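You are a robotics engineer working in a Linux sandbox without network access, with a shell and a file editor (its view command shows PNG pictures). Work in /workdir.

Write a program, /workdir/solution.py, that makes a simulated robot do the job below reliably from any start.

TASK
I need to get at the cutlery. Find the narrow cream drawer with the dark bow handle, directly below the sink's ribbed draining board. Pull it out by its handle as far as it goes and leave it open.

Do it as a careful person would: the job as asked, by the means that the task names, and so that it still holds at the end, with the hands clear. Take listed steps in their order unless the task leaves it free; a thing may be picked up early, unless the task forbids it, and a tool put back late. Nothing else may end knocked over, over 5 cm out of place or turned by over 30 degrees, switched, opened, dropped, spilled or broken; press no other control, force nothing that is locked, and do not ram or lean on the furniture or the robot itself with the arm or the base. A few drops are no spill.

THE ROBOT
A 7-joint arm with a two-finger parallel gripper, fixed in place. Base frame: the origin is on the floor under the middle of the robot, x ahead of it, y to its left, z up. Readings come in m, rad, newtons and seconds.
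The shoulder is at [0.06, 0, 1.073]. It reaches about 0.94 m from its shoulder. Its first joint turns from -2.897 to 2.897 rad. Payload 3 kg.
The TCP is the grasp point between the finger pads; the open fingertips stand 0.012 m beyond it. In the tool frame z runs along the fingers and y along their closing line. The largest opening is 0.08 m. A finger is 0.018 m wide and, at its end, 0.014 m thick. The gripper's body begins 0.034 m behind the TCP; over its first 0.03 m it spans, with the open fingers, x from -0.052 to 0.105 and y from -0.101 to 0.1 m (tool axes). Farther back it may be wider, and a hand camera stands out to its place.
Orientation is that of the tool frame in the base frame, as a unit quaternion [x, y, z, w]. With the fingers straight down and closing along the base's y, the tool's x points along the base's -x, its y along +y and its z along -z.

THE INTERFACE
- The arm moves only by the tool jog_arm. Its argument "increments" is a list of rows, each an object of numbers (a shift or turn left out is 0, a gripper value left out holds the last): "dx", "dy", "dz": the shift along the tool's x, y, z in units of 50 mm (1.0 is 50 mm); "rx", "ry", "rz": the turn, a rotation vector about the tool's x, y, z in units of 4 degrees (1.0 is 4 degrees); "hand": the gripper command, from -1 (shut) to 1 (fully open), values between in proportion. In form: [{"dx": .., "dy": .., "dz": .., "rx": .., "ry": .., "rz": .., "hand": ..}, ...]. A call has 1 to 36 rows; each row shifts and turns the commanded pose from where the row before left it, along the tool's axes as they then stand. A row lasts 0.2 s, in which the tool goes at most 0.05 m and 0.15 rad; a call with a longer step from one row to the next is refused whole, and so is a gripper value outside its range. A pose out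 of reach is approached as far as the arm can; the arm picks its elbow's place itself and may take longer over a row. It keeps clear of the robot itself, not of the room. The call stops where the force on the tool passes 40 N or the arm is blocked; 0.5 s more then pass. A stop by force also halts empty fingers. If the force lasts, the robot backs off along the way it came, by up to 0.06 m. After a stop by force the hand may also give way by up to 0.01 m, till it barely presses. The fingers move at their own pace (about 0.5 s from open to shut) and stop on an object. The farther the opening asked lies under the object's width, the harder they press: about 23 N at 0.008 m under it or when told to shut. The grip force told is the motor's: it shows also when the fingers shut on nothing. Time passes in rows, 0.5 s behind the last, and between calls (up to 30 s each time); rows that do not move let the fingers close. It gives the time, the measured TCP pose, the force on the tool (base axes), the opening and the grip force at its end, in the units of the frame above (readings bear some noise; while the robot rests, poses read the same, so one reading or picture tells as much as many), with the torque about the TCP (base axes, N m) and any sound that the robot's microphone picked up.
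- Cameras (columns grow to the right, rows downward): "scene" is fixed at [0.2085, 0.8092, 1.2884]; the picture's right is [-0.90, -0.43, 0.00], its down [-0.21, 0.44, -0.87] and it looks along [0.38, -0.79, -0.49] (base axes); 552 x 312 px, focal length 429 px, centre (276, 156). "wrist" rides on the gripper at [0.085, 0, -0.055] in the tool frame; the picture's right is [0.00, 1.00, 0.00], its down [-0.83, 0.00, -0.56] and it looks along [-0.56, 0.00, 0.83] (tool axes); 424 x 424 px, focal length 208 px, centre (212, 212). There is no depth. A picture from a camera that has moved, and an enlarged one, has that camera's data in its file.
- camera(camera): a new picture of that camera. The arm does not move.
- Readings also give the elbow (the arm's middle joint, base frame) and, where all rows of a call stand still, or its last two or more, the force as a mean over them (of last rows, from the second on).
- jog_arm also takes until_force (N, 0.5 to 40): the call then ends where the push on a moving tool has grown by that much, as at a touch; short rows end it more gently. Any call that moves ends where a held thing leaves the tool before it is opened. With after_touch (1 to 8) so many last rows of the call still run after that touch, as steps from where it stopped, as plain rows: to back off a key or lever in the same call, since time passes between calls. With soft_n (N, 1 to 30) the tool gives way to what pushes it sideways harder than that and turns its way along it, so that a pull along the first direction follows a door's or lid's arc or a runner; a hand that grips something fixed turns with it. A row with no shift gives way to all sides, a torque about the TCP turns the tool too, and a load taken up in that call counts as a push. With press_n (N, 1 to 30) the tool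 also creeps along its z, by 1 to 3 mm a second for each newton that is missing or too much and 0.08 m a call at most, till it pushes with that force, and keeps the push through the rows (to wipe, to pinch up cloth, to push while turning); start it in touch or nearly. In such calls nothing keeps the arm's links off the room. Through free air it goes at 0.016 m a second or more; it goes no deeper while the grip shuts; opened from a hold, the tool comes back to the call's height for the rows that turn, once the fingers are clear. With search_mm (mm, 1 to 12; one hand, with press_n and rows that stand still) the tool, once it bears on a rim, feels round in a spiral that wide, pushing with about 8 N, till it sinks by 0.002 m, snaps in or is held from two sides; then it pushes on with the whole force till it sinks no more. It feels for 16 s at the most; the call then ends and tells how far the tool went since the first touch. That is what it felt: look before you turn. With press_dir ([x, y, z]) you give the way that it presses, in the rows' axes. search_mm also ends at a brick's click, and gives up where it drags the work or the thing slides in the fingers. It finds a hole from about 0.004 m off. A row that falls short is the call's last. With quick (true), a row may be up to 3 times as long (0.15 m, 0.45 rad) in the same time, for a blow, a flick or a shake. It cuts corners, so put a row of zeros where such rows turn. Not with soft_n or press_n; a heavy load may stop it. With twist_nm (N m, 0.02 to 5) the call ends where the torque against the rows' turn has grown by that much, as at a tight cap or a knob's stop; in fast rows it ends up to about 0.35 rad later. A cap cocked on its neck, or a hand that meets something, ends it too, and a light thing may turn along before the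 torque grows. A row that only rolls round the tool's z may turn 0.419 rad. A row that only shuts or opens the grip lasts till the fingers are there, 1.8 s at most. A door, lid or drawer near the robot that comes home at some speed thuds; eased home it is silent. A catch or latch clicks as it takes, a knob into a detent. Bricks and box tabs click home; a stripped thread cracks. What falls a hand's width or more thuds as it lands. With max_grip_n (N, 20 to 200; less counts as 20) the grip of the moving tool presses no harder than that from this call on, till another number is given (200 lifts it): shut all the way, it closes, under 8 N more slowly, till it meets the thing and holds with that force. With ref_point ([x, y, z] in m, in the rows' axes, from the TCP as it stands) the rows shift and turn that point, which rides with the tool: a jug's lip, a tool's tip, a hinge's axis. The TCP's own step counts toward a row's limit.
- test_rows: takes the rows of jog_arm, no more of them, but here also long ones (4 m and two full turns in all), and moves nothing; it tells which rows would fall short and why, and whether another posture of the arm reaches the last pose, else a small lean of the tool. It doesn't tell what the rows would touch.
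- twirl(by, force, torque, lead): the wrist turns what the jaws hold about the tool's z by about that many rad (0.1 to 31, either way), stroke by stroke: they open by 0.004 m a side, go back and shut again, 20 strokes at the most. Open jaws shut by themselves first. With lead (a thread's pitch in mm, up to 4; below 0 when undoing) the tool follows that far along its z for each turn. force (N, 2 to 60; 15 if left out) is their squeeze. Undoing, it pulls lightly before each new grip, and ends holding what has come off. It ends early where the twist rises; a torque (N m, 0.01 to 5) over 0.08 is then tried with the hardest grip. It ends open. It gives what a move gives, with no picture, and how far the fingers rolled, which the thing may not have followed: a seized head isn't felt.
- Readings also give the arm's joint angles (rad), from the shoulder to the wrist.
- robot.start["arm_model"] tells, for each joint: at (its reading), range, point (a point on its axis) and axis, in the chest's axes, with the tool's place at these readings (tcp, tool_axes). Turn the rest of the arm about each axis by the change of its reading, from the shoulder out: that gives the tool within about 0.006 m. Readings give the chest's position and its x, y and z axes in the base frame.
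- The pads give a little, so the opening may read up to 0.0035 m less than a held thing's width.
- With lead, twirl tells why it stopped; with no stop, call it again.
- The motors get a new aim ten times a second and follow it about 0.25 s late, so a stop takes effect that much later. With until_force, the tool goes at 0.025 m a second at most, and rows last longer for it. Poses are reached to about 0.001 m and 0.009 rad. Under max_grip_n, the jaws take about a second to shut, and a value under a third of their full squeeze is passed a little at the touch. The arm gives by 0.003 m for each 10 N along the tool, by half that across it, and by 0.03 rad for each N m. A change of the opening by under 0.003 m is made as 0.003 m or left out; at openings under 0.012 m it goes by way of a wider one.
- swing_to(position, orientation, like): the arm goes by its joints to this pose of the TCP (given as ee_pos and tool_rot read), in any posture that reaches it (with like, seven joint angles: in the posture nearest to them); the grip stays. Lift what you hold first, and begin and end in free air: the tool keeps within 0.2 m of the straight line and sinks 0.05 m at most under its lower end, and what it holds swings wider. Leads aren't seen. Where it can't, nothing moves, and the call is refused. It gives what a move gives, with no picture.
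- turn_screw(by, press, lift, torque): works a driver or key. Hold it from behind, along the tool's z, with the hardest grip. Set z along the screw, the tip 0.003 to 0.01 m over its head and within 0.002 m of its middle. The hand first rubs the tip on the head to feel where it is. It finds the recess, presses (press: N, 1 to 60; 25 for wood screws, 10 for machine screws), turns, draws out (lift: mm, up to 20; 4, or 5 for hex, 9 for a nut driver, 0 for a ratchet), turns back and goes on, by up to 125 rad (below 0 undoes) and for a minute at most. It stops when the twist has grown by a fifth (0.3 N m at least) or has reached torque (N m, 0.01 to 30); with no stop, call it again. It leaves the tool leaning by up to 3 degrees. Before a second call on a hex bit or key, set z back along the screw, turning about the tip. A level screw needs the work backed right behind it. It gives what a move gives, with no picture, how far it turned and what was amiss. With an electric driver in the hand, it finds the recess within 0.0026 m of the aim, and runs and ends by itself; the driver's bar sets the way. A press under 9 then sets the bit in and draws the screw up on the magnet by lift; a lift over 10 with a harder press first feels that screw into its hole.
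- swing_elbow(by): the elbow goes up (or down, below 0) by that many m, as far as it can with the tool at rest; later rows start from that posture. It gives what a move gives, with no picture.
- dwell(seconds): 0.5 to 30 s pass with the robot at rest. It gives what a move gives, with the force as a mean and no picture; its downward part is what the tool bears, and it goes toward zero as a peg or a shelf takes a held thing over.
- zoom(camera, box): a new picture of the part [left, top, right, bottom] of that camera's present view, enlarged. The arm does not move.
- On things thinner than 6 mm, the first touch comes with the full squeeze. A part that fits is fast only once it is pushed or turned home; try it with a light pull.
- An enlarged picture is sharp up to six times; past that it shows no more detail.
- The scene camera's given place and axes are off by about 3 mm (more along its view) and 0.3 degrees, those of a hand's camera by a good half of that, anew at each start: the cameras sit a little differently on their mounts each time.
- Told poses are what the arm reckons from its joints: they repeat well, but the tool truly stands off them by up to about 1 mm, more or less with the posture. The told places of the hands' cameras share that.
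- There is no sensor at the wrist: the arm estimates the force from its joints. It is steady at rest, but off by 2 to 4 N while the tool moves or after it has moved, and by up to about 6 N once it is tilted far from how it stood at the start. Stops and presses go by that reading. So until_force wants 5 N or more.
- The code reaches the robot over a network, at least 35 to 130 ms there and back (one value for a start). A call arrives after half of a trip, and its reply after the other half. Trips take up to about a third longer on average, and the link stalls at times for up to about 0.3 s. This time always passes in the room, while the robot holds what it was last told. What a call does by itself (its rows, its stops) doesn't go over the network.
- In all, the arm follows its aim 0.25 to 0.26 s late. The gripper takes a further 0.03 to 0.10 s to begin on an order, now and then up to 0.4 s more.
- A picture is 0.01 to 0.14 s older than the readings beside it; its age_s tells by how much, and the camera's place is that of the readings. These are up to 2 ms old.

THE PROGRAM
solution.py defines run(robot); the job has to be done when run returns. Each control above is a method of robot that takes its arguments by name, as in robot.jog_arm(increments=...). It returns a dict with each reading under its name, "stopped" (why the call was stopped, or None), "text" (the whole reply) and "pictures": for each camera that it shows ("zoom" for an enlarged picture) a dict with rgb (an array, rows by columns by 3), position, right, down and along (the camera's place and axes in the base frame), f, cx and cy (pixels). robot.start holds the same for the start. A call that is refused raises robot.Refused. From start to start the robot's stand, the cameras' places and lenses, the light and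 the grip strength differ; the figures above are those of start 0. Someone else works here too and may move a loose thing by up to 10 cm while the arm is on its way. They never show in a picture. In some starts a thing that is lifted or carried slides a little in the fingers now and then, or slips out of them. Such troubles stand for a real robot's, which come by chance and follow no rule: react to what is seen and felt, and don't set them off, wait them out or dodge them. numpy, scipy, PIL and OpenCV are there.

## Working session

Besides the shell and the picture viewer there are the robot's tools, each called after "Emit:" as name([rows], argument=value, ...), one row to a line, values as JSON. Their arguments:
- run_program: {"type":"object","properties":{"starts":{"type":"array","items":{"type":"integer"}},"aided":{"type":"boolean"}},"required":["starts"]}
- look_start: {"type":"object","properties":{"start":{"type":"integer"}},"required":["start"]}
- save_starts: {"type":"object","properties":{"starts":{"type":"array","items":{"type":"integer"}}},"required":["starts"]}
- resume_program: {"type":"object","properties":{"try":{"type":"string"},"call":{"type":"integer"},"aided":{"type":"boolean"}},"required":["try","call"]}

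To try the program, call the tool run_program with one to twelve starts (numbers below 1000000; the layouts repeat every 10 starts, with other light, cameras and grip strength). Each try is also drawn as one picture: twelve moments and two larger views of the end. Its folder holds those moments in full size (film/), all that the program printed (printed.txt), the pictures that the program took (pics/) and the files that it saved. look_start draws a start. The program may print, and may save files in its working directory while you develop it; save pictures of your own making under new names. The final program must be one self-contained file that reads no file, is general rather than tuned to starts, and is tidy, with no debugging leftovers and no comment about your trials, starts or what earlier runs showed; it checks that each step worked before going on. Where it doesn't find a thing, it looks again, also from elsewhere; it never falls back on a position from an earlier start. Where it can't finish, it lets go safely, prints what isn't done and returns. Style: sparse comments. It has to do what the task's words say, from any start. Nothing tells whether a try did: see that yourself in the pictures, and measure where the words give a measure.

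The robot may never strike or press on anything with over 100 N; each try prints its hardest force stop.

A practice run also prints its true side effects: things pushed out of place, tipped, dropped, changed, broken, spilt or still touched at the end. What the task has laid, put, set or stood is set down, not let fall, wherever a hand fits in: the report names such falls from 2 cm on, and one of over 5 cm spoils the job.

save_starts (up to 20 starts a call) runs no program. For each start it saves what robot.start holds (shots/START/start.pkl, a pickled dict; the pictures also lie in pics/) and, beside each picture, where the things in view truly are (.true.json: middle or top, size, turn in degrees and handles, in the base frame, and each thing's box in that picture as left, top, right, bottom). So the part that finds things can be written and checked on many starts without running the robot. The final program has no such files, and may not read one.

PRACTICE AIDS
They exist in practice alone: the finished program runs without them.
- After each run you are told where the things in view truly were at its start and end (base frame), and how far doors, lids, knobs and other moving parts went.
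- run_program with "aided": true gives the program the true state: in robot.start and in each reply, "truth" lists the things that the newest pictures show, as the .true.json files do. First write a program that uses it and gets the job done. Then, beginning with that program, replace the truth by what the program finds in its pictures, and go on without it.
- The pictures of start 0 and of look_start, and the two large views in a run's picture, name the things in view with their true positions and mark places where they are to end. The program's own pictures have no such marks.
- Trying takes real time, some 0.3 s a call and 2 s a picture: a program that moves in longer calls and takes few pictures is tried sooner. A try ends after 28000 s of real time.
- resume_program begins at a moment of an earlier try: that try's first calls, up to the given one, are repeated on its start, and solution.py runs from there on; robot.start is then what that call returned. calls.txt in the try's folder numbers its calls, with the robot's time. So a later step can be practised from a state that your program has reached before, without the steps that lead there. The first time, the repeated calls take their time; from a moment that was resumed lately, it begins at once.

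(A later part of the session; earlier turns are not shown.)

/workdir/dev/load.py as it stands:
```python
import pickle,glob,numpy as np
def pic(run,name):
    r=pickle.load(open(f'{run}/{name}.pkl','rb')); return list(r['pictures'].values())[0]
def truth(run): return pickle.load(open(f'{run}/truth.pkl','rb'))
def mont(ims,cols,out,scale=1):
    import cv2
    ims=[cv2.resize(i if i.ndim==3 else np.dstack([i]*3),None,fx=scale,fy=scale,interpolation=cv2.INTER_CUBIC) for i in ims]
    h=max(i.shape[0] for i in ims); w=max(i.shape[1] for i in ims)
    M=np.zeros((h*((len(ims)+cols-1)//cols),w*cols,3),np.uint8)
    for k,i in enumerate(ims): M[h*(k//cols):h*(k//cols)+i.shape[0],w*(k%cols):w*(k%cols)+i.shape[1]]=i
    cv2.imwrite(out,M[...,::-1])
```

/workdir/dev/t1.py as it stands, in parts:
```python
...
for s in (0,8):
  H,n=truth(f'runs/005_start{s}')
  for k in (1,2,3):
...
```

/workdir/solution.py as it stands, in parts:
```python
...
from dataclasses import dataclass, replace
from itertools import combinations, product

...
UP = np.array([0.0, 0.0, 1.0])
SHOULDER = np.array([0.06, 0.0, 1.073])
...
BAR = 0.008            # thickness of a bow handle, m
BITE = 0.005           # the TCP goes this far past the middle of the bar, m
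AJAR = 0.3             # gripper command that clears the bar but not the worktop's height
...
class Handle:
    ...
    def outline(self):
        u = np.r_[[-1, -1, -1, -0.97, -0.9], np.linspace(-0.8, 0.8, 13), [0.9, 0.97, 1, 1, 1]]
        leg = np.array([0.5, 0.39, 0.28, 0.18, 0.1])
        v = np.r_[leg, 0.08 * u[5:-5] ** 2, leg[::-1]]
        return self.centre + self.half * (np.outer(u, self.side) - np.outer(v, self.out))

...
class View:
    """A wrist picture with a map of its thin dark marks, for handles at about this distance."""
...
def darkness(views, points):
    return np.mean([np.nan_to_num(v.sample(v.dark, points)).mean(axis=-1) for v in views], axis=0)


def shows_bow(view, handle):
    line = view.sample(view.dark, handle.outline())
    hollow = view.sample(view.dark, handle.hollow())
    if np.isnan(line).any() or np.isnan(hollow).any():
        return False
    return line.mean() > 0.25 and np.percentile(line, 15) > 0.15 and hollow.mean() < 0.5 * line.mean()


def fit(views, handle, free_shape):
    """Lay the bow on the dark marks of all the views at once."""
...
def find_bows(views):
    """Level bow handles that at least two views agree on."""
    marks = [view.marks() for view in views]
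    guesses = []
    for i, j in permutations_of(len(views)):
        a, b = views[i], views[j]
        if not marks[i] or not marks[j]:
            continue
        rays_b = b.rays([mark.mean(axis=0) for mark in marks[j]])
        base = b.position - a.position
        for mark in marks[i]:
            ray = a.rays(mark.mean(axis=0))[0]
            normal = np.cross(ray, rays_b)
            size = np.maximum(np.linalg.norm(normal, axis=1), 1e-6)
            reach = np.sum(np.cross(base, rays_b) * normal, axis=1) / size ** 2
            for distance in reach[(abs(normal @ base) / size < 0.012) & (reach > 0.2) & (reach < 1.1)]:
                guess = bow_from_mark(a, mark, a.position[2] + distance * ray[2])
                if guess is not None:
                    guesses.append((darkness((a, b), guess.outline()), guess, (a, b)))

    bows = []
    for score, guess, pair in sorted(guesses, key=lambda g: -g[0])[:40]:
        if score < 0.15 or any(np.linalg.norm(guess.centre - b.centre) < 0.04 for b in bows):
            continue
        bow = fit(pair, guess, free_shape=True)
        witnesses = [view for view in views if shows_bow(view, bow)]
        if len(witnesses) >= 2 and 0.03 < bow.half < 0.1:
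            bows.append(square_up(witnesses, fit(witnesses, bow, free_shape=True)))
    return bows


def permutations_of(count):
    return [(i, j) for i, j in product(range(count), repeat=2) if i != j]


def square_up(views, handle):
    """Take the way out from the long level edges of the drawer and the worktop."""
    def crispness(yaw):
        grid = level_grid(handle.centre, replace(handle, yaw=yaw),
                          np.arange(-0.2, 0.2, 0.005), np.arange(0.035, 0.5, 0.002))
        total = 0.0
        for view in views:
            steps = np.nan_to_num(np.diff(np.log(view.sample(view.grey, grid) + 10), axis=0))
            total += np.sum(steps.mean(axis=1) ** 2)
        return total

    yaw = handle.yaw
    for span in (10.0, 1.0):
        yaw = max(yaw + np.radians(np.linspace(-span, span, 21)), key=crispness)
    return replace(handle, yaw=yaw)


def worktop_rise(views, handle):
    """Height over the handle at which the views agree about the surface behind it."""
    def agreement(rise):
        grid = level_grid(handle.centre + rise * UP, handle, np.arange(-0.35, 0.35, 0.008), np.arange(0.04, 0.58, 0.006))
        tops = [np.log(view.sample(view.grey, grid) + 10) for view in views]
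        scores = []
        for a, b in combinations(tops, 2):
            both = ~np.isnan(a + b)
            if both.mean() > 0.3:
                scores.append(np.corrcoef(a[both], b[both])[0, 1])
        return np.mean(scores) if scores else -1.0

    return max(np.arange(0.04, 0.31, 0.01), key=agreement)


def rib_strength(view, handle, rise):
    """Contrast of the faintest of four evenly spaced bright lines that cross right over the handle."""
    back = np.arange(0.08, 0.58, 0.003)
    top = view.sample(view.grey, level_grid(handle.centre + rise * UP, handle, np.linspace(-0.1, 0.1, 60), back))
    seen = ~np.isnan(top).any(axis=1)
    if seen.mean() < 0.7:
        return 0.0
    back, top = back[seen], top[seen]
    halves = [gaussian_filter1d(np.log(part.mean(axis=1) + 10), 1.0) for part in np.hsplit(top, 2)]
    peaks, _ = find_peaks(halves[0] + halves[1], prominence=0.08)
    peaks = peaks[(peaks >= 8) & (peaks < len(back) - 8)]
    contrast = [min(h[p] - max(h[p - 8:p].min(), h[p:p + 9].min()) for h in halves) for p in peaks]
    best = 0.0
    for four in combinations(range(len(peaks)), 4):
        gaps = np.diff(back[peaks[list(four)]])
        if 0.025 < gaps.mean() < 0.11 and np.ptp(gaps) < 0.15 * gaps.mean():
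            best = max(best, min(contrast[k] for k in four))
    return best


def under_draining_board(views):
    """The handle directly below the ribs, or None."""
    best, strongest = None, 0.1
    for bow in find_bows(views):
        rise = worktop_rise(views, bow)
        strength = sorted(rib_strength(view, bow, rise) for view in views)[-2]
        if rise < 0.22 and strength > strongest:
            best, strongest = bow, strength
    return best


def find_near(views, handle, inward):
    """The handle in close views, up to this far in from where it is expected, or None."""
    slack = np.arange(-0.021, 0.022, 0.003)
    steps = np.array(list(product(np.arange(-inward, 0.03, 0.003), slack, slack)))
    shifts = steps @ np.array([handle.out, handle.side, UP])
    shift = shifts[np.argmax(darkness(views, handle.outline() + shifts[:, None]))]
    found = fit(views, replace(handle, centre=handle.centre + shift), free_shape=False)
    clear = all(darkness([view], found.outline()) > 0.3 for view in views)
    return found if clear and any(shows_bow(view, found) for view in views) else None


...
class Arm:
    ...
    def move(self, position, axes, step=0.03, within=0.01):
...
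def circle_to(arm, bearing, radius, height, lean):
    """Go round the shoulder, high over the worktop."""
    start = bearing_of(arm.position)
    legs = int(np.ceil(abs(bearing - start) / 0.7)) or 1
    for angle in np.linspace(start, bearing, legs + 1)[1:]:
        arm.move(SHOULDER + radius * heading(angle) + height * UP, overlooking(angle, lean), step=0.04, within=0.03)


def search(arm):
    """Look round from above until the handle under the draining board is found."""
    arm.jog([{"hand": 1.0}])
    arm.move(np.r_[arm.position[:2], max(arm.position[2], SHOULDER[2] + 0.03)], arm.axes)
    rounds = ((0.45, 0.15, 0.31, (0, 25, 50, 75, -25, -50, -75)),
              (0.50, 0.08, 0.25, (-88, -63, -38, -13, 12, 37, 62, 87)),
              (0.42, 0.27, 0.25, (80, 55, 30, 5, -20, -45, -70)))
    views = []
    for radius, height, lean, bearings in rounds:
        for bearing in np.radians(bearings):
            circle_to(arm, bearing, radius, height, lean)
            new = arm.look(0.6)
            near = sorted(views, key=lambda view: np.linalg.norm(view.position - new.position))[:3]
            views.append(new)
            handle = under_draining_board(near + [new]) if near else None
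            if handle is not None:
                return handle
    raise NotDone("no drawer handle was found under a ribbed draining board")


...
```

```bash
cd /workdir; cat > dev/t2.py <<'E'
import sys,time; sys.path[:0]=['dev','.']
from load import *
import solution as S, itertools
np.set_printoptions(precision=3,suppress=True,linewidth=170)
for s in (0,1,2,3,4,5,8,11):
    run=f'runs/005_start{s}'; H,n=truth(run); t=np.cross(S.UP,n); B=np.array([n,t,S.UP])
    V=[S.View(pic(run,f'v{k}'),0.6) for k in range(5)]
    print('start',s)
    for idx in ((0,1),(1,2),(2,3),(3,4),(0,1,2,3,4)):
        vs=[V[i] for i in idx]; t0=time.time()
        bows=S.find_bows(vs)
        for b in bows:
            rise=S.worktop_rise(vs,b)
            print('  ',idx,B@(b.centre-H)*1000,'yaw %.1f half %.3f rise %.2f'%(np.degrees(b.yaw),b.half,rise),np.array([S.rib_strength(v,b,rise) for v in vs]),'dark',np.array([S.darkness([v],b.outline()) for v in vs]),'%.1fs'%(time.time()-t0))
    h=S.under_draining_board(V[1:3])
    if h is None: print('NONE'); continue
    C=[S.View(pic(run,k),0.19) for k in ('obl','lev')]
    f=S.find_near(C,h,0.03); print('  near',B@(f.centre-H)*1000,[round(float(S.darkness([v],f.outline())),2) for v in C])
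    C=[S.View(pic(run,k),0.19) for k in ('obl2','lev2')]; t0=time.time()
    g=S.find_near(C,S.replace(f,centre=f.centre+0.38*f.out),0.41); print('  end',B@(g.centre-f.centre)*1000,[round(float(S.darkness([v],g.outline())),2) for v in C],time.time()-t0)
E
python dev/t2.py
```

```text
start 0
   (0, 1) [126.198 891.066  -2.803] yaw -134.8 half 0.046 rise 0.04 [0. 0.] dark [0.372 0.373] 0.7s
   (1, 2) [ 1.59  -1.39  -0.684] yaw -134.8 half 0.047 rise 0.11 [0.522 0.   ] dark [0.464 0.474] 2.7s
   (1, 2) [ 1.596 -1.393 -0.703] yaw -134.8 half 0.047 rise 0.11 [0.522 0.   ] dark [0.464 0.474] 2.8s
   (1, 2) [ 1.56  -1.367 -0.769] yaw -134.8 half 0.047 rise 0.11 [0.524 0.   ] dark [0.463 0.474] 2.8s
   (1, 2) [ 1.47  -1.323 -0.866] yaw -134.8 half 0.047 rise 0.11 [0.523 0.   ] dark [0.463 0.474] 2.8s
   (1, 2) [ 1.368 -1.333 -0.946] yaw -134.8 half 0.047 rise 0.11 [0.523 0.   ] dark [0.463 0.474] 2.9s
   (1, 2) [ 1.573 -1.366 -0.751] yaw -134.8 half 0.047 rise 0.11 [0.523 0.   ] dark [0.463 0.474] 2.9s
   (1, 2) [ 1.621 -1.408 -0.65 ] yaw -134.8 half 0.047 rise 0.11 [0.523 0.   ] dark [0.464 0.474] 2.9s
   (1, 2) [ 1.605 -1.41  -0.663] yaw -134.8 half 0.047 rise 0.11 [0.522 0.   ] dark [0.464 0.474] 3.0s
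   (1, 2) [ 1.549 -1.379 -0.692] yaw -134.7 half 0.047 rise 0.11 [0.522 0.   ] dark [0.464 0.474] 3.0s
   (1, 2) [ 1.548 -1.362 -0.739] yaw -134.8 half 0.047 rise 0.11 [0.522 0.   ] dark [0.464 0.474] 3.0s
   (1, 2) [ -95.503  387.589 -262.027] yaw -135.1 half 0.061 rise 0.30 [0. 0.] dark [0.527 0.514] 3.1s
   (2, 3) [   4.949 -596.657    1.019] yaw -134.9 half 0.047 rise 0.04 [0. 0.] dark [0.548 0.455] 1.0s
   (2, 3) [ 2.564 -2.053  0.673] yaw -134.8 half 0.047 rise 0.04 [0.039 0.   ] dark [0.474 0.551] 1.0s
   (2, 3) [ 1.335 -2.39  -0.235] yaw -134.7 half 0.048 rise 0.04 [0. 0.] dark [0.465 0.538] 1.0s
   (2, 3) [ 2.229 -1.849  0.151] yaw -134.8 half 0.047 rise 0.04 [0.039 0.   ] dark [0.474 0.551] 1.0s
   (3, 4) [   3.822 -597.683    0.151] yaw -134.8 half 0.047 rise 0.04 [0. 0.] dark [0.451 0.454] 4.0s
   (3, 4) [   5.488 -596.396    2.523] yaw -134.8 half 0.047 rise 0.04 [0. 0.] dark [0.453 0.455] 4.1s
   (3, 4) [   5.009 -596.762    1.901] yaw -134.7 half 0.047 rise 0.04 [0. 0.] dark [0.451 0.455] 4.1s
   (3, 4) [   4.55  -597.121    1.153] yaw -134.7 half 0.047 rise 0.04 [0. 0.] dark [0.452 0.454] 4.2s
   (3, 4) [   5.026 -596.742    1.935] yaw -134.7 half 0.047 rise 0.04 [0. 0.] dark [0.451 0.455] 4.3s
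   (3, 4) [   7.63  -588.001    4.373] yaw -134.8 half 0.040 rise 0.04 [0. 0.] dark [0.373 0.352] 4.3s
   (3, 4) [   2.691 -598.524   -1.499] yaw -134.7 half 0.047 rise 0.04 [0. 0.] dark [0.451 0.453] 4.4s
   (3, 4) [   4.571 -597.102    1.203] yaw -134.7 half 0.047 rise 0.04 [0. 0.] dark [0.451 0.454] 4.5s
   (3, 4) [   4.552 -597.116    1.166] yaw -134.7 half 0.047 rise 0.04 [0. 0.] dark [0.452 0.454] 4.5s
   (3, 4) [   4.839 -596.881    1.627] yaw -134.7 half 0.047 rise 0.04 [0. 0.] dark [0.451 0.454] 4.6s
   (0, 1, 2, 3, 4) [   4.176 -597.357    0.418] yaw -134.8 half 0.047 rise 0.04 [0. 0. 0. 0. 0.] dark [0.    0.    0.546 0.455 0.454] 2.2s
   (0, 1, 2, 3, 4) [ 1.867 -1.529 -0.345] yaw -134.8 half 0.047 rise 0.11 [0.    0.521 0.    0.    0.   ] dark [0.273 0.464 0.474 0.55  0.   ] 2.4s
NONE
start 1
   (0, 1) [122.245 900.466  -3.478] yaw -134.7 half 0.048 rise 0.04 [0. 0.] dark [0.416 0.445] 1.8s
   (1, 2) [-8.147  3.072 -7.232] yaw -134.5 half 0.048 rise 0.09 [0.051 0.   ] dark [0.529 0.538] 4.7s
   (1, 2) [-7.686  2.93  -6.741] yaw -134.5 half 0.048 rise 0.09 [0.052 0.   ] dark [0.529 0.538] 4.8s
   (1, 2) [-8.163  3.066 -7.264] yaw -134.5 half 0.048 rise 0.09 [0.051 0.   ] dark [0.529 0.538] 4.8s
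   (1, 2) [-7.639  2.942 -6.682] yaw -134.5 half 0.048 rise 0.09 [0.052 0.   ] dark [0.529 0.538] 4.9s
   (1, 2) [-7.738  2.962 -6.797] yaw -134.5 half 0.048 rise 0.09 [0.052 0.   ] dark [0.529 0.538] 5.0s
   (1, 2) [-8.333  3.122 -7.458] yaw -134.5 half 0.048 rise 0.09 [0. 0.] dark [0.529 0.539] 5.0s
   (1, 2) [-8.754  3.271 -7.911] yaw -134.5 half 0.048 rise 0.09 [0. 0.] dark [0.529 0.539] 5.1s
   (1, 2) [-7.751 -3.034 -7.749] yaw -134.5 half 0.042 rise 0.10 [0.051 0.   ] dark [0.439 0.451] 5.1s
   (2, 3) [-6.182  2.718 -4.493] yaw -134.7 half 0.048 rise 0.05 [0.008 0.008] dark [0.542 0.592] 0.8s
   (2, 3) [  -9.917 -601.448  -11.044] yaw -134.7 half 0.048 rise 0.04 [0. 0.] dark [0.582 0.518] 0.9s
   (3, 4) [  -4.038 -598.086   -2.73 ] yaw -134.7 half 0.048 rise 0.05 [0. 0.] dark [0.517 0.519] 3.7s
   (3, 4) [   -6.01  -1305.617    -6.202] yaw -134.8 half 0.047 rise 0.04 [0. 0.] dark [0.513 0.415] 3.7s
   (3, 4) [  -7.47  -599.632   -6.517] yaw -134.7 half 0.047 rise 0.10 [0. 0.] dark [0.517 0.524] 3.8s
   (3, 4) [  -7.504 -599.649   -6.534] yaw -134.8 half 0.047 rise 0.05 [0. 0.] dark [0.517 0.523] 3.8s
   (3, 4) [  -7.415 -599.626   -6.455] yaw -134.7 half 0.047 rise 0.10 [0. 0.] dark [0.517 0.523] 3.9s
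   (3, 4) [  -7.47  -599.649   -6.475] yaw -134.7 half 0.047 rise 0.10 [0. 0.] dark [0.517 0.524] 4.0s
   (3, 4) [  -6.617 -599.157   -5.501] yaw -134.8 half 0.047 rise 0.10 [0. 0.] dark [0.517 0.522] 4.1s
   (3, 4) [  -6.898 -599.289   -5.761] yaw -134.8 half 0.047 rise 0.10 [0. 0.] dark [0.516 0.523] 4.2s
   (3, 4) [  -7.443 -599.59    -6.467] yaw -134.7 half 0.047 rise 0.10 [0. 0.] dark [0.517 0.523] 4.2s
   (3, 4) [  -1.436 -591.184   -0.482] yaw -134.7 half 0.042 rise 0.04 [0. 0.] dark [0.446 0.415] 4.3s
   (0, 1, 2, 3, 4) [-6.359  2.634 -5.19 ] yaw -134.7 half 0.048 rise 0.08 [0.    0.052 0.    0.006 0.   ] dark [0.181 0.527 0.541 0.591 0.   ] 2.6s
   (0, 1, 2, 3, 4) [  -8.556 -600.142   -8.224] yaw -134.7 half 0.048 rise 0.04 [0. 0. 0. 0. 0.] dark [0.    0.    0.562 0.518 0.514] 2.7s
   (0, 1, 2, 3, 4) [-145.102  338.197 -265.617] yaw 106.2 half 0.033 rise 0.29 [0. 0. 0. 0. 0.] dark [0.615 0.658 0.655 0.    0.   ] 2.9s
NONE
start 2
   (0, 1) [127.648 888.477   2.5  ] yaw -134.9 half 0.046 rise 0.04 [0. 0.] dark [0.312 0.379] 0.9s
   (1, 2) [-4.606 -0.99  -2.649] yaw -135.0 half 0.047 rise 0.12 [0.019 0.   ] dark [0.454 0.46 ] 4.8s
   (1, 2) [-4.609 -1.022 -2.611] yaw -135.0 half 0.048 rise 0.12 [0.019 0.   ] dark [0.454 0.46 ] 4.9s
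   (1, 2) [-4.706 -0.959 -2.792] yaw -135.0 half 0.048 rise 0.12 [0.026 0.   ] dark [0.455 0.46 ] 5.0s
   (1, 2) [-4.664 -1.058 -2.674] yaw -135.0 half 0.048 rise 0.12 [0.019 0.   ] dark [0.453 0.459] 5.0s
   (1, 2) [-100.311  368.821 -258.678] yaw -135.4 half 0.045 rise 0.30 [0. 0.] dark [0.456 0.539] 5.1s
   (1, 2) [-111.517  379.633 -275.966] yaw -135.7 half 0.045 rise 0.30 [0. 0.] dark [0.472 0.533] 5.2s
   (1, 2) [-4.676 -0.982 -2.72 ] yaw -135.0 half 0.048 rise 0.12 [0.025 0.   ] dark [0.455 0.46 ] 5.2s
   (1, 2) [-6.304 -0.625 -4.812] yaw -135.0 half 0.048 rise 0.12 [0.026 0.   ] dark [0.457 0.458] 5.3s
   (2, 3) [-4.098 -0.995 -2.827] yaw -135.3 half 0.048 rise 0.11 [0.003 0.287] dark [0.466 0.515] 3.5s
   (2, 3) [-4.051 -1.021 -2.801] yaw -135.2 half 0.048 rise 0.11 [0.003 0.288] dark [0.465 0.514] 3.6s
   (2, 3) [-4.085 -0.986 -2.815] yaw -135.3 half 0.048 rise 0.11 [0.003 0.287] dark [0.465 0.515] 3.6s
   (2, 3) [-4.046 -1.024 -2.758] yaw -135.3 half 0.048 rise 0.10 [0.    0.305] dark [0.465 0.515] 3.7s
   (2, 3) [-4.21  -0.336 -3.106] yaw -135.2 half 0.047 rise 0.11 [0.    0.294] dark [0.463 0.516] 3.7s
   (2, 3) [-4.105 -0.445 -2.872] yaw -135.3 half 0.047 rise 0.11 [0.003 0.291] dark [0.464 0.515] 3.8s
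   (2, 3) [-3.998 -0.587 -2.739] yaw -135.3 half 0.047 rise 0.10 [0.    0.304] dark [0.464 0.516] 3.8s
   (3, 4) [  -7.661 -604.02    -7.927] yaw -135.2 half 0.048 rise 0.06 [0. 0.] dark [0.454 0.442] 4.1s
   (3, 4) [  -9.01  -613.84    -9.423] yaw -135.2 half 0.041 rise 0.06 [0. 0.] dark [0.39  0.341] 4.2s
   (3, 4) [  -8.04  -604.157   -8.308] yaw -135.2 half 0.048 rise 0.06 [0. 0.] dark [0.454 0.441] 4.2s
   (3, 4) [  -7.521 -603.961   -7.721] yaw -135.3 half 0.048 rise 0.06 [0. 0.] dark [0.455 0.441] 4.3s
   (3, 4) [  -7.59  -603.992   -7.8  ] yaw -135.3 half 0.048 rise 0.06 [0. 0.] dark [0.455 0.441] 4.3s
   (3, 4) [  -7.579 -603.99    -7.791] yaw -135.3 half 0.048 rise 0.06 [0. 0.] dark [0.455 0.441] 4.4s
   (3, 4) [  -7.471 -603.9     -7.701] yaw -135.2 half 0.048 rise 0.06 [0. 0.] dark [0.454 0.442] 4.5s
   (3, 4) [  -7.688 -604.049   -7.929] yaw -135.3 half 0.048 rise 0.06 [0. 0.] dark [0.455 0.441] 4.6s
   (0, 1, 2, 3, 4) [-4.317 -0.852 -2.782] yaw -135.0 half 0.048 rise 0.11 [0.    0.035 0.003 0.292 0.   ] dark [0.    0.455 0.464 0.514 0.   ] 1.9s
NONE
start 3
   (0, 1) [130.42  888.465  -0.16 ] yaw -135.1 half 0.046 rise 0.04 [0. 0.] dark [0.355 0.427] 0.9s
   (1, 2) [-2.143 -1.112 -3.857] yaw -135.3 half 0.048 rise 0.12 [0.488 0.   ] dark [0.501 0.504] 1.4s
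   (2, 3) [ 6.218 -5.431  6.027] yaw -135.2 half 0.047 rise 0.04 [0. 0.] dark [0.508 0.559] 0.8s
   (2, 3) [   9.186 -591.626   12.317] yaw -135.3 half 0.046 rise 0.04 [0. 0.] dark [0.559 0.477] 0.8s
   (3, 4) [   1.452 -597.855   -0.637] yaw -135.2 half 0.047 rise 0.04 [0. 0.] dark [0.485 0.497] 4.3s
   (3, 4) [   1.329 -597.923   -0.807] yaw -135.2 half 0.047 rise 0.04 [0. 0.] dark [0.485 0.497] 4.3s
   (3, 4) [   1.388 -597.884   -0.763] yaw -135.2 half 0.047 rise 0.04 [0. 0.] dark [0.485 0.497] 4.4s
   (3, 4) [   1.439 -597.86    -0.682] yaw -135.1 half 0.047 rise 0.04 [0. 0.] dark [0.485 0.497] 4.5s
   (3, 4) [   1.368 -597.902   -0.764] yaw -135.2 half 0.047 rise 0.04 [0. 0.] dark [0.485 0.497] 4.5s
   (3, 4) [   1.349 -597.901   -0.808] yaw -135.2 half 0.047 rise 0.04 [0. 0.] dark [0.485 0.497] 4.6s
   (3, 4) [   1.937 -597.612    0.054] yaw -135.2 half 0.047 rise 0.04 [0. 0.] dark [0.485 0.498] 4.6s
   (3, 4) [   2.194 -597.463    0.416] yaw -135.2 half 0.047 rise 0.04 [0. 0.] dark [0.485 0.498] 4.7s
   (3, 4) [   1.882 -597.641   -0.041] yaw -135.2 half 0.047 rise 0.04 [0. 0.] dark [0.485 0.498] 4.7s
   (3, 4) [   1.272 -597.99    -0.825] yaw -135.2 half 0.047 rise 0.04 [0. 0.] dark [0.485 0.497] 4.8s
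   (0, 1, 2, 3, 4) [ 2.534 -1.701  0.844] yaw -135.2 half 0.047 rise 0.11 [0.    0.483 0.    0.    0.   ] dark [0.29  0.487 0.499 0.556 0.   ] 2.2s
   (0, 1, 2, 3, 4) [   6.778 -595.187    7.743] yaw -135.3 half 0.047 rise 0.04 [0. 0. 0. 0. 0.] dark [0.    0.    0.543 0.472 0.488] 2.3s
NONE
start 4
   (0, 1) [131.38  875.341   7.469] yaw -135.1 half 0.046 rise 0.04 [0. 0.] dark [0.376 0.415] 1.3s
   (1, 2) [ 0.576 -2.038  2.062] yaw -135.1 half 0.047 rise 0.11 [0.051 0.   ] dark [0.484 0.493] 5.1s
   (1, 2) [-0.371 -1.865  1.037] yaw -135.1 half 0.047 rise 0.11 [0.048 0.   ] dark [0.483 0.497] 5.1s
   (1, 2) [ 0.058 -1.987  1.522] yaw -135.2 half 0.047 rise 0.11 [0.05 0.  ] dark [0.483 0.496] 5.2s
   (1, 2) [ 0.275 -2.025  1.713] yaw -135.1 half 0.047 rise 0.11 [0.05 0.  ] dark [0.483 0.496] 5.2s
   (1, 2) [ 0.392 -2.032  1.864] yaw -135.1 half 0.047 rise 0.11 [0.051 0.   ] dark [0.483 0.495] 5.3s
   (1, 2) [ 0.449 -2.021  1.962] yaw -135.2 half 0.047 rise 0.11 [0.051 0.   ] dark [0.484 0.493] 5.3s
   (1, 2) [ 0.57  -2.063  2.071] yaw -135.1 half 0.047 rise 0.11 [0.051 0.   ] dark [0.484 0.494] 5.4s
   (1, 2) [ 0.043 -1.987  1.518] yaw -135.1 half 0.047 rise 0.11 [0.05 0.  ] dark [0.484 0.496] 5.4s
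   (1, 2) [-1.536 -1.705 -0.189] yaw -135.2 half 0.048 rise 0.11 [0.053 0.   ] dark [0.483 0.499] 5.5s
   (1, 2) [ 0.496 -2.047  1.979] yaw -135.1 half 0.047 rise 0.11 [0.051 0.   ] dark [0.484 0.495] 5.5s
   (1, 2) [3.234 2.9   4.095] yaw -135.2 half 0.042 rise 0.11 [0. 0.] dark [0.398 0.407] 5.6s
   (2, 3) [-3.735 -0.893 -5.178] yaw -135.3 half 0.048 rise 0.04 [0.027 0.019] dark [0.504 0.545] 1.0s
   (2, 3) [   2.65  -598.218    3.461] yaw -135.2 half 0.047 rise 0.04 [0. 0.] dark [0.562 0.485] 1.1s
   (3, 4) [   1.077 -598.792   -0.156] yaw -135.2 half 0.047 rise 0.05 [0. 0.] dark [0.495 0.485] 2.5s
   (3, 4) [    2.193 -1298.226     3.992] yaw -135.2 half 0.048 rise 0.04 [0. 0.] dark [0.484 0.403] 2.5s
   (3, 4) [   0.763 -598.962   -0.54 ] yaw -135.1 half 0.047 rise 0.05 [0. 0.] dark [0.495 0.486] 2.5s
   (3, 4) [   0.753 -598.966   -0.556] yaw -135.1 half 0.047 rise 0.05 [0. 0.] dark [0.495 0.486] 2.6s
   (3, 4) [   0.59  -599.048   -0.709] yaw -135.2 half 0.047 rise 0.05 [0. 0.] dark [0.495 0.486] 2.6s
   (3, 4) [   0.589 -599.04    -0.725] yaw -135.1 half 0.047 rise 0.05 [0. 0.] dark [0.495 0.486] 2.6s
   (3, 4) [   0.552 -599.066   -0.758] yaw -135.1 half 0.047 rise 0.05 [0. 0.] dark [0.495 0.486] 2.7s
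   (3, 4) [    2.66  -1297.573     4.466] yaw -135.2 half 0.048 rise 0.04 [0. 0.] dark [0.485 0.402] 2.7s
   (3, 4) [   -9.115 -1289.763    -5.295] yaw -127.2 half 0.029 rise 0.04 [0. 0.] dark [0.39  0.364] 2.7s
   (3, 4) [    1.559 -1299.642     3.242] yaw -135.2 half 0.048 rise 0.04 [0. 0.] dark [0.484 0.403] 2.8s
   (0, 1, 2, 3, 4) [ 2.065 -3.17   1.991] yaw -135.2 half 0.047 rise 0.11 [0.    0.054 0.    0.032 0.   ] dark [0.112 0.453 0.511 0.522 0.   ] 1.0s
   (0, 1, 2, 3, 4) [   1.344 -599.551    1.628] yaw -135.2 half 0.047 rise 0.04 [0. 0. 0. 0. 0.] dark [0.    0.    0.553 0.488 0.457] 1.1s
NONE
start 5
   (0, 1) [113.183 915.437 -11.829] yaw -134.4 half 0.046 rise 0.04 [0. 0.] dark [0.297 0.314] 0.8s
   (1, 2) [-14.34    4.248 -15.075] yaw -134.1 half 0.049 rise 0.10 [0.405 0.   ] dark [0.391 0.388] 2.6s
   (1, 2) [-14.248   4.434 -15.065] yaw -134.2 half 0.048 rise 0.10 [0.404 0.   ] dark [0.39  0.388] 2.6s
   (1, 2) [-13.768   4.011 -14.408] yaw -134.2 half 0.049 rise 0.10 [0.401 0.   ] dark [0.393 0.387] 2.6s
   (1, 2) [-14.229   4.477 -15.075] yaw -134.2 half 0.048 rise 0.10 [0.404 0.   ] dark [0.39  0.387] 2.6s
   (1, 2) [-13.654   3.991 -14.262] yaw -134.2 half 0.049 rise 0.10 [0.385 0.   ] dark [0.393 0.387] 2.7s
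   (1, 2) [-14.369   4.247 -15.086] yaw -134.1 half 0.049 rise 0.10 [0.405 0.   ] dark [0.391 0.389] 2.7s
   (1, 2) [-14.275   4.241 -14.977] yaw -134.1 half 0.049 rise 0.10 [0.405 0.   ] dark [0.391 0.388] 2.7s
   (1, 2) [-13.751   3.967 -14.35 ] yaw -134.2 half 0.049 rise 0.10 [0.383 0.   ] dark [0.393 0.387] 2.8s
   (2, 3) [-14.475   3.869 -11.563] yaw -134.5 half 0.048 rise 0.10 [0.023 0.226] dark [0.382 0.46 ] 1.8s
   (2, 3) [-14.471   3.855 -11.539] yaw -134.5 half 0.048 rise 0.10 [0.023 0.227] dark [0.382 0.46 ] 1.8s
   (2, 3) [ -16.607 -606.15   -22.243] yaw -134.5 half 0.046 rise 0.04 [0. 0.] dark [0.374 0.371] 1.9s
   (2, 3) [ -23.403 -615.176  -30.78 ] yaw -134.5 half 0.048 rise 0.04 [0. 0.] dark [0.381 0.397] 1.9s
   (2, 3) [-14.252   3.687 -11.295] yaw -134.5 half 0.048 rise 0.10 [0.024 0.229] dark [0.382 0.46 ] 1.9s
   (3, 4) [ -11.784 -605.165  -11.63 ] yaw -134.5 half 0.048 rise 0.06 [0. 0.] dark [0.405 0.371] 2.2s
   (3, 4) [ -14.218 -607.44   -13.836] yaw -134.5 half 0.048 rise 0.06 [0. 0.] dark [0.379 0.378] 2.3s
   (3, 4) [ -14.302 -607.45   -13.949] yaw -134.5 half 0.048 rise 0.06 [0. 0.] dark [0.38  0.378] 2.3s
   (3, 4) [ -11.755 -605.153  -11.594] yaw -134.5 half 0.048 rise 0.06 [0. 0.] dark [0.405 0.371] 2.4s
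   (3, 4) [ -14.287 -607.448  -13.94 ] yaw -134.5 half 0.048 rise 0.06 [0. 0.] dark [0.38  0.378] 2.4s
   (3, 4) [ -14.253 -607.416  -13.9  ] yaw -134.5 half 0.048 rise 0.06 [0. 0.] dark [0.38  0.378] 2.5s
   (3, 4) [ -12.067 -605.342  -11.959] yaw -134.5 half 0.048 rise 0.06 [0. 0.] dark [0.404 0.371] 2.6s
   (0, 1, 2, 3, 4) [-14.152   3.85  -12.367] yaw -134.3 half 0.048 rise 0.09 [0.    0.401 0.021 0.259 0.   ] dark [0.    0.352 0.393 0.431 0.   ] 2.1s
NONE
start 8
   (1, 2) [ -8.729   0.256 -10.482] yaw -135.0 half 0.048 rise 0.11 [0.218 0.   ] dark [0.322 0.331] 1.8s
   (2, 3) [  67.945  136.196 -137.951] yaw 115.6 half 0.033 rise 0.04 [0. 0.] dark [0.652 0.344] 2.2s
   (2, 3) [-7.018  0.098 -9.162] yaw -135.0 half 0.048 rise 0.10 [0.    0.161] dark [0.329 0.348] 2.2s
   (2, 3) [ -9.208   0.214 -11.486] yaw -135.0 half 0.048 rise 0.10 [0.    0.161] dark [0.33  0.347] 2.3s
   (2, 3) [  -3.923 -589.903   -5.734] yaw -134.8 half 0.039 rise 0.04 [0. 0.] dark [0.335 0.254] 2.3s
   (3, 4) [  -4.609 -600.402   -6.945] yaw -134.7 half 0.047 rise 0.05 [0. 0.] dark [0.314 0.317] 1.0s
   (3, 4) [  -5.226 -601.9     -7.778] yaw -134.7 half 0.047 rise 0.05 [0. 0.] dark [0.312 0.316] 1.1s
   (3, 4) [  -4.607 -600.387   -6.915] yaw -134.7 half 0.047 rise 0.05 [0. 0.] dark [0.314 0.317] 1.1s
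   (3, 4) [  -5.158 -601.837   -7.692] yaw -134.7 half 0.047 rise 0.05 [0. 0.] dark [0.312 0.316] 1.1s
   (3, 4) [  -4.684 -600.393   -7.016] yaw -134.8 half 0.047 rise 0.05 [0. 0.] dark [0.313 0.317] 1.2s
   (0, 1, 2, 3, 4) [-18.693 204.517  47.926] yaw 112.7 half 0.039 rise 0.04 [0. 0. 0. 0. 0.] dark [0.489 0.654 0.269 0.    0.   ] 2.6s
   (0, 1, 2, 3, 4) [  67.945  136.196 -137.951] yaw 115.6 half 0.033 rise 0.18 [0. 0. 0. 0. 0.] dark [0.035 0.019 0.652 0.344 0.   ] 2.7s
NONE
start 11
   (0, 1) [130.321 869.317   9.237] yaw -134.8 half 0.046 rise 0.04 [0. 0.] dark [0.289 0.29 ] 0.2s
   (1, 2) [ 2.151 -5.815  2.757] yaw -134.9 half 0.047 rise 0.11 [0. 0.] dark [0.407 0.419] 2.4s
   (1, 2) [ 2.244 -5.864  2.817] yaw -134.9 half 0.047 rise 0.11 [0. 0.] dark [0.406 0.419] 2.4s
   (1, 2) [ 0.301 -5.544  0.993] yaw -134.9 half 0.047 rise 0.11 [0. 0.] dark [0.406 0.417] 2.4s
   (1, 2) [ 2.392 -5.88   2.857] yaw -134.9 half 0.047 rise 0.11 [0. 0.] dark [0.406 0.42 ] 2.5s
   (1, 2) [ 2.268 -5.865  2.832] yaw -134.9 half 0.047 rise 0.11 [0. 0.] dark [0.406 0.419] 2.5s
   (1, 2) [ 2.204 -5.828  2.804] yaw -134.9 half 0.047 rise 0.11 [0. 0.] dark [0.406 0.419] 2.6s
   (1, 2) [ 2.228 -5.883  2.816] yaw -134.9 half 0.047 rise 0.11 [0. 0.] dark [0.406 0.419] 2.6s
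   (2, 3) [ 3.425 -5.563  3.029] yaw -135.1 half 0.047 rise 0.06 [0. 0.] dark [0.416 0.465] 2.5s
   (2, 3) [   5.773 -599.379    4.496] yaw -134.9 half 0.047 rise 0.04 [0. 0.] dark [0.471 0.393] 2.5s
   (2, 3) [ 0.126 -3.4   -0.639] yaw -135.2 half 0.048 rise 0.06 [0. 0.] dark [0.41  0.466] 2.5s
   (2, 3) [   5.75  -599.388    4.466] yaw -134.9 half 0.047 rise 0.04 [0. 0.] dark [0.471 0.393] 2.6s
   (2, 3) [   6.209 -599.141    4.982] yaw -134.9 half 0.047 rise 0.04 [0. 0.] dark [0.471 0.393] 2.6s
   (2, 3) [ 4.692 -6.593  4.48 ] yaw -135.1 half 0.047 rise 0.04 [0. 0.] dark [0.417 0.464] 2.6s
   (3, 4) [   4.999 -599.421    2.684] yaw -134.8 half 0.047 rise 0.05 [0. 0.] dark [0.388 0.424] 1.2s
   (3, 4) [    5.538 -1303.081     1.896] yaw -134.9 half 0.048 rise 0.04 [0. 0.] dark [0.344 0.313] 1.3s
   (3, 4) [   2.489 -613.696   -0.203] yaw -134.8 half 0.037 rise 0.05 [0. 0.] dark [0.317 0.318] 1.3s
   (3, 4) [   4.787 -599.478    2.476] yaw -134.8 half 0.047 rise 0.04 [0. 0.] dark [0.387 0.424] 1.3s
   (3, 4) [   4.738 -599.495    2.424] yaw -134.8 half 0.047 rise 0.04 [0. 0.] dark [0.387 0.424] 1.4s
   (0, 1, 2, 3, 4) [ 3.497 -5.823  3.588] yaw -135.0 half 0.047 rise 0.11 [0. 0. 0. 0. 0.] dark [0.124 0.405 0.419 0.463 0.   ] 1.5s
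   (0, 1, 2, 3, 4) [   5.853 -599.488    4.163] yaw -134.9 half 0.047 rise 0.04 [0. 0. 0. 0. 0.] dark [0.    0.    0.469 0.391 0.418] 1.6s
NONE
```

```bash
cd /workdir; cp solution.py dev/main.py; python - <<'E'
import re
s=open('dev/main.py').read()
a=s.index('def worktop_rise'); b=s.index('def rib_strength'); s=s[:a]+s[b:]
s=s.replace('def rib_strength(view, handle, rise):','def rib_strength(view, handle):').replace('handle.centre + rise * UP, handle, np.linspace','handle.centre + WORKTOP * UP, handle, np.linspace')
a=s.index('def under_draining_board'); b=s.index('def find_near')
s=s[:a]+'''def under_draining_board(views):
    """The topmost handle with ribs over it in at least two views, or None."""
    bows = [bow for bow in find_bows(views) if sum(rib_strength(view, bow) > 0.1 for view in views) >= 2]
    return max(bows, key=lambda bow: bow.centre[2], default=None)


'''+s[b:]
s=s.replace("BITE = 0.005 ","WORKTOP = 0.12         # usual height of a worktop over the handle of a top drawer, m\nBITE = 0.005 ")
s=s.replace('from itertools import combinations, product','from itertools import combinations, permutations, product')
s=s.replace('permutations_of(len(views))','permutations(range(len(views)), 2)')
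a=s.index('def permutations_of'); b=s.index('def square_up'); s=s[:a]+s[b:]
a=s.index('    bows = []\n    for score'); b=s.index('def square_up')
s=s[:a]+'''    def known(handle):
        return any(np.linalg.norm(handle.centre - bow.centre) < 0.04 for bow in bows)

    bows = []
    for score, guess, pair in sorted(guesses, key=lambda g: -g[0])[:40]:
        if score < 0.15 or known(guess):
            continue
        bow = fit(pair, guess, free_shape=True)
        witnesses = [view for view in views if shows_bow(view, bow)]
        if len(witnesses) >= 2 and 0.035 < bow.half < 0.1 and not known(bow):
            bows.append(square_up(witnesses, fit(witnesses, bow, free_shape=True)))
    return bows


'''+s[b:]
s=s.replace('(0.45, 0.15, 0.31,','(0.45, 0.18, 0.48,').replace('(0.50, 0.08, 0.25,','(0.50, 0.12, 0.48,').replace('(0.42, 0.27, 0.25,','(0.42, 0.28, 0.40,')
open('dev/main.py','w').write(s)
E
cat dev/main.py > solution.py; cat >> solution.py <<'E'

def run(robot):
    import pickle
    arm=Arm(robot)
    arm.move(np.r_[arm.position[:2], max(arm.position[2], SHOULDER[2] + 0.03)], arm.axes)
    for k,b in enumerate((-25,0,25,50,75)):
        circle_to(arm,np.radians(b),0.45,0.18,0.48)
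        pickle.dump(robot.camera(camera='wrist'),open(f'v{k}.pkl','wb'))
    print(arm.reply['joint angles'])
E
```

```text
(no output)
```

Emit:
run_program(starts=[0,1,2,4,5,8,11,13,14,15], aided=true)

```text
start 0: the program ran to its end; ended at 12 s after 11 calls; force stops 0; side effects: none; picture: runs/006_start0/film.png
truly, at the start (base frame, m): cutlery drawer middle [0.864, 0.443, 0.737], slid to 0.0 (shut 0.0, open 0.38)
truly, at the end (base frame, m): cutlery drawer middle [0.864, 0.443, 0.737], slid to 0.0 (shut 0.0, open 0.38)
truly, parts that move: cutlery drawer slides from 0 (shut) to 380 (open) mm: 0 at the start, 0 to 0 on the way, 0 at the end
[0.785, -0.688, 0.4, 2.349, 0.386, 0.974, -0.293]

start 1: the program ran to its end; ended at 11 s after 11 calls; force stops 0; side effects: none; picture: runs/006_start1/film.png
truly, at the start (base frame, m): cutlery drawer middle [0.935, 0.513, 0.737], slid to 0.0 (shut 0.0, open 0.38)
truly, at the end (base frame, m): cutlery drawer middle [0.935, 0.513, 0.737], slid to 0.0 (shut 0.0, open 0.38)
truly, parts that move: cutlery drawer slides from 0 (shut) to 380 (open) mm: 0 at the start, 0 to 0 on the way, 0 at the end
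[0.831, -0.675, 0.367, 2.347, 0.351, 0.963, -0.264]

start 2: the program ran to its end; ended at 14 s after 13 calls; force stops 0; side effects: none; picture: runs/006_start2/film.png
truly, at the start (base frame, m): cutlery drawer middle [0.864, 0.513, 0.737], slid to 0.0 (shut 0.0, open 0.38)
truly, at the end (base frame, m): cutlery drawer middle [0.864, 0.513, 0.737], slid to 0.0 (shut 0.0, open 0.38)
truly, parts that move: cutlery drawer slides from 0 (shut) to 380 (open) mm: 0 at the start, 0 to 0 on the way, 0 at the end
[1.459, -0.627, -0.119, 2.358, -0.112, 0.925, 0.084]

start 4: the program ran to its end; ended at 14 s after 13 calls; force stops 0; side effects: none; picture: runs/006_start4/film.png
truly, at the start (base frame, m): cutlery drawer middle [0.935, 0.513, 0.737], slid to 0.0 (shut 0.0, open 0.38)
truly, at the end (base frame, m): cutlery drawer middle [0.935, 0.513, 0.737], slid to 0.0 (shut 0.0, open 0.38)
truly, parts that move: cutlery drawer slides from 0 (shut) to 380 (open) mm: 0 at the start, 0 to 0 on the way, 0 at the end
[1.403, -0.623, -0.072, 2.356, -0.075, 0.929, 0.054]

start 5: the program ran to its end; ended at 10 s after 11 calls; force stops 0; side effects: none; picture: runs/006_start5/film.png
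truly, at the start (base frame, m): cutlery drawer middle [0.864, 0.513, 0.737], slid to 0.0 (shut 0.0, open 0.38)
truly, at the end (base frame, m): cutlery drawer middle [0.864, 0.513, 0.737], slid to 0.0 (shut 0.0, open 0.38)
truly, parts that move: cutlery drawer slides from 0 (shut) to 380 (open) mm: 0 at the start, 0 to 0 on the way, 0 at the end
[0.829, -0.677, 0.365, 2.347, 0.36, 0.972, -0.272]

start 8: the program ran to its end; ended at 11 s after 11 calls; force stops 0; side effects: none; picture: runs/006_start8/film.png
truly, at the start (base frame, m): cutlery drawer middle [0.864, 0.513, 0.737], slid to 0.0 (shut 0.0, open 0.38)
truly, at the end (base frame, m): cutlery drawer middle [0.864, 0.513, 0.737], slid to 0.0 (shut 0.0, open 0.38)
truly, parts that move: cutlery drawer slides from 0 (shut) to 380 (open) mm: 0 at the start, 0 to 0 on the way, 0 at the end
[0.717, -0.705, 0.447, 2.34, 0.429, 1.0, -0.326]

start 11: the program ran to its end; ended at 12 s after 11 calls; force stops 0; side effects: none; picture: runs/006_start11/film.png
truly, at the start (base frame, m): cutlery drawer middle [0.935, 0.513, 0.737], slid to 0.0 (shut 0.0, open 0.38)
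truly, at the end (base frame, m): cutlery drawer middle [0.935, 0.513, 0.737], slid to 0.0 (shut 0.0, open 0.38)
truly, parts that move: cutlery drawer slides from 0 (shut) to 380 (open) mm: 0 at the start, 0 to 0 on the way, 0 at the end
[1.133, -0.63, 0.138, 2.361, 0.129, 0.922, -0.101]

start 13: the program ran to its end; ended at 11 s after 11 calls; force stops 0; side effects: none; picture: runs/006_start13/film.png
truly, at the start (base frame, m): cutlery drawer middle [0.864, 0.443, 0.737], slid to 0.0 (shut 0.0, open 0.38)
truly, at the end (base frame, m): cutlery drawer middle [0.864, 0.443, 0.737], slid to 0.0 (shut 0.0, open 0.38)
truly, parts that move: cutlery drawer slides from 0 (shut) to 380 (open) mm: 0 at the start, 0 to 0 on the way, 0 at the end
[0.859, -0.66, 0.347, 2.346, 0.323, 0.958, -0.239]

start 14: the program ran to its end; ended at 17 s after 13 calls; force stops 0; side effects: none; picture: runs/006_start14/film.png
truly, at the start (base frame, m): cutlery drawer middle [0.935, 0.513, 0.737], slid to 0.0 (shut 0.0, open 0.38); tip-out tray middle [0.392, 0.817, 0.753], turned to -0.0 degrees (shut 0.0, open 40.0)
truly, at the end (base frame, m): cutlery drawer middle [0.935, 0.513, 0.737], slid to 0.0 (shut 0.0, open 0.38)
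truly, parts that move: cutlery drawer slides from 0 (shut) to 380 (open) mm: 0 at the start, 0 to 0 on the way, 0 at the end; tip-out tray turns from 0 (shut) to 40 (open) degrees: -0 at the start, -0 to -0 on the way, -0 at the end
[1.463, -0.618, -0.12, 2.349, -0.115, 0.93, 0.091]

start 15: the program ran to its end; ended at 11 s after 11 calls; force stops 0; side effects: none; picture: runs/006_start15/film.png
truly, at the start (base frame, m): cutlery drawer middle [0.864, 0.513, 0.737], slid to 0.0 (shut 0.0, open 0.38)
truly, at the end (base frame, m): cutlery drawer middle [0.864, 0.513, 0.737], slid to 0.0 (shut 0.0, open 0.38)
truly, parts that move: cutlery drawer slides from 0 (shut) to 380 (open) mm: 0 at the start, 0 to 0 on the way, 0 at the end
[1.065, -0.63, 0.19, 2.351, 0.175, 0.939, -0.133]
```

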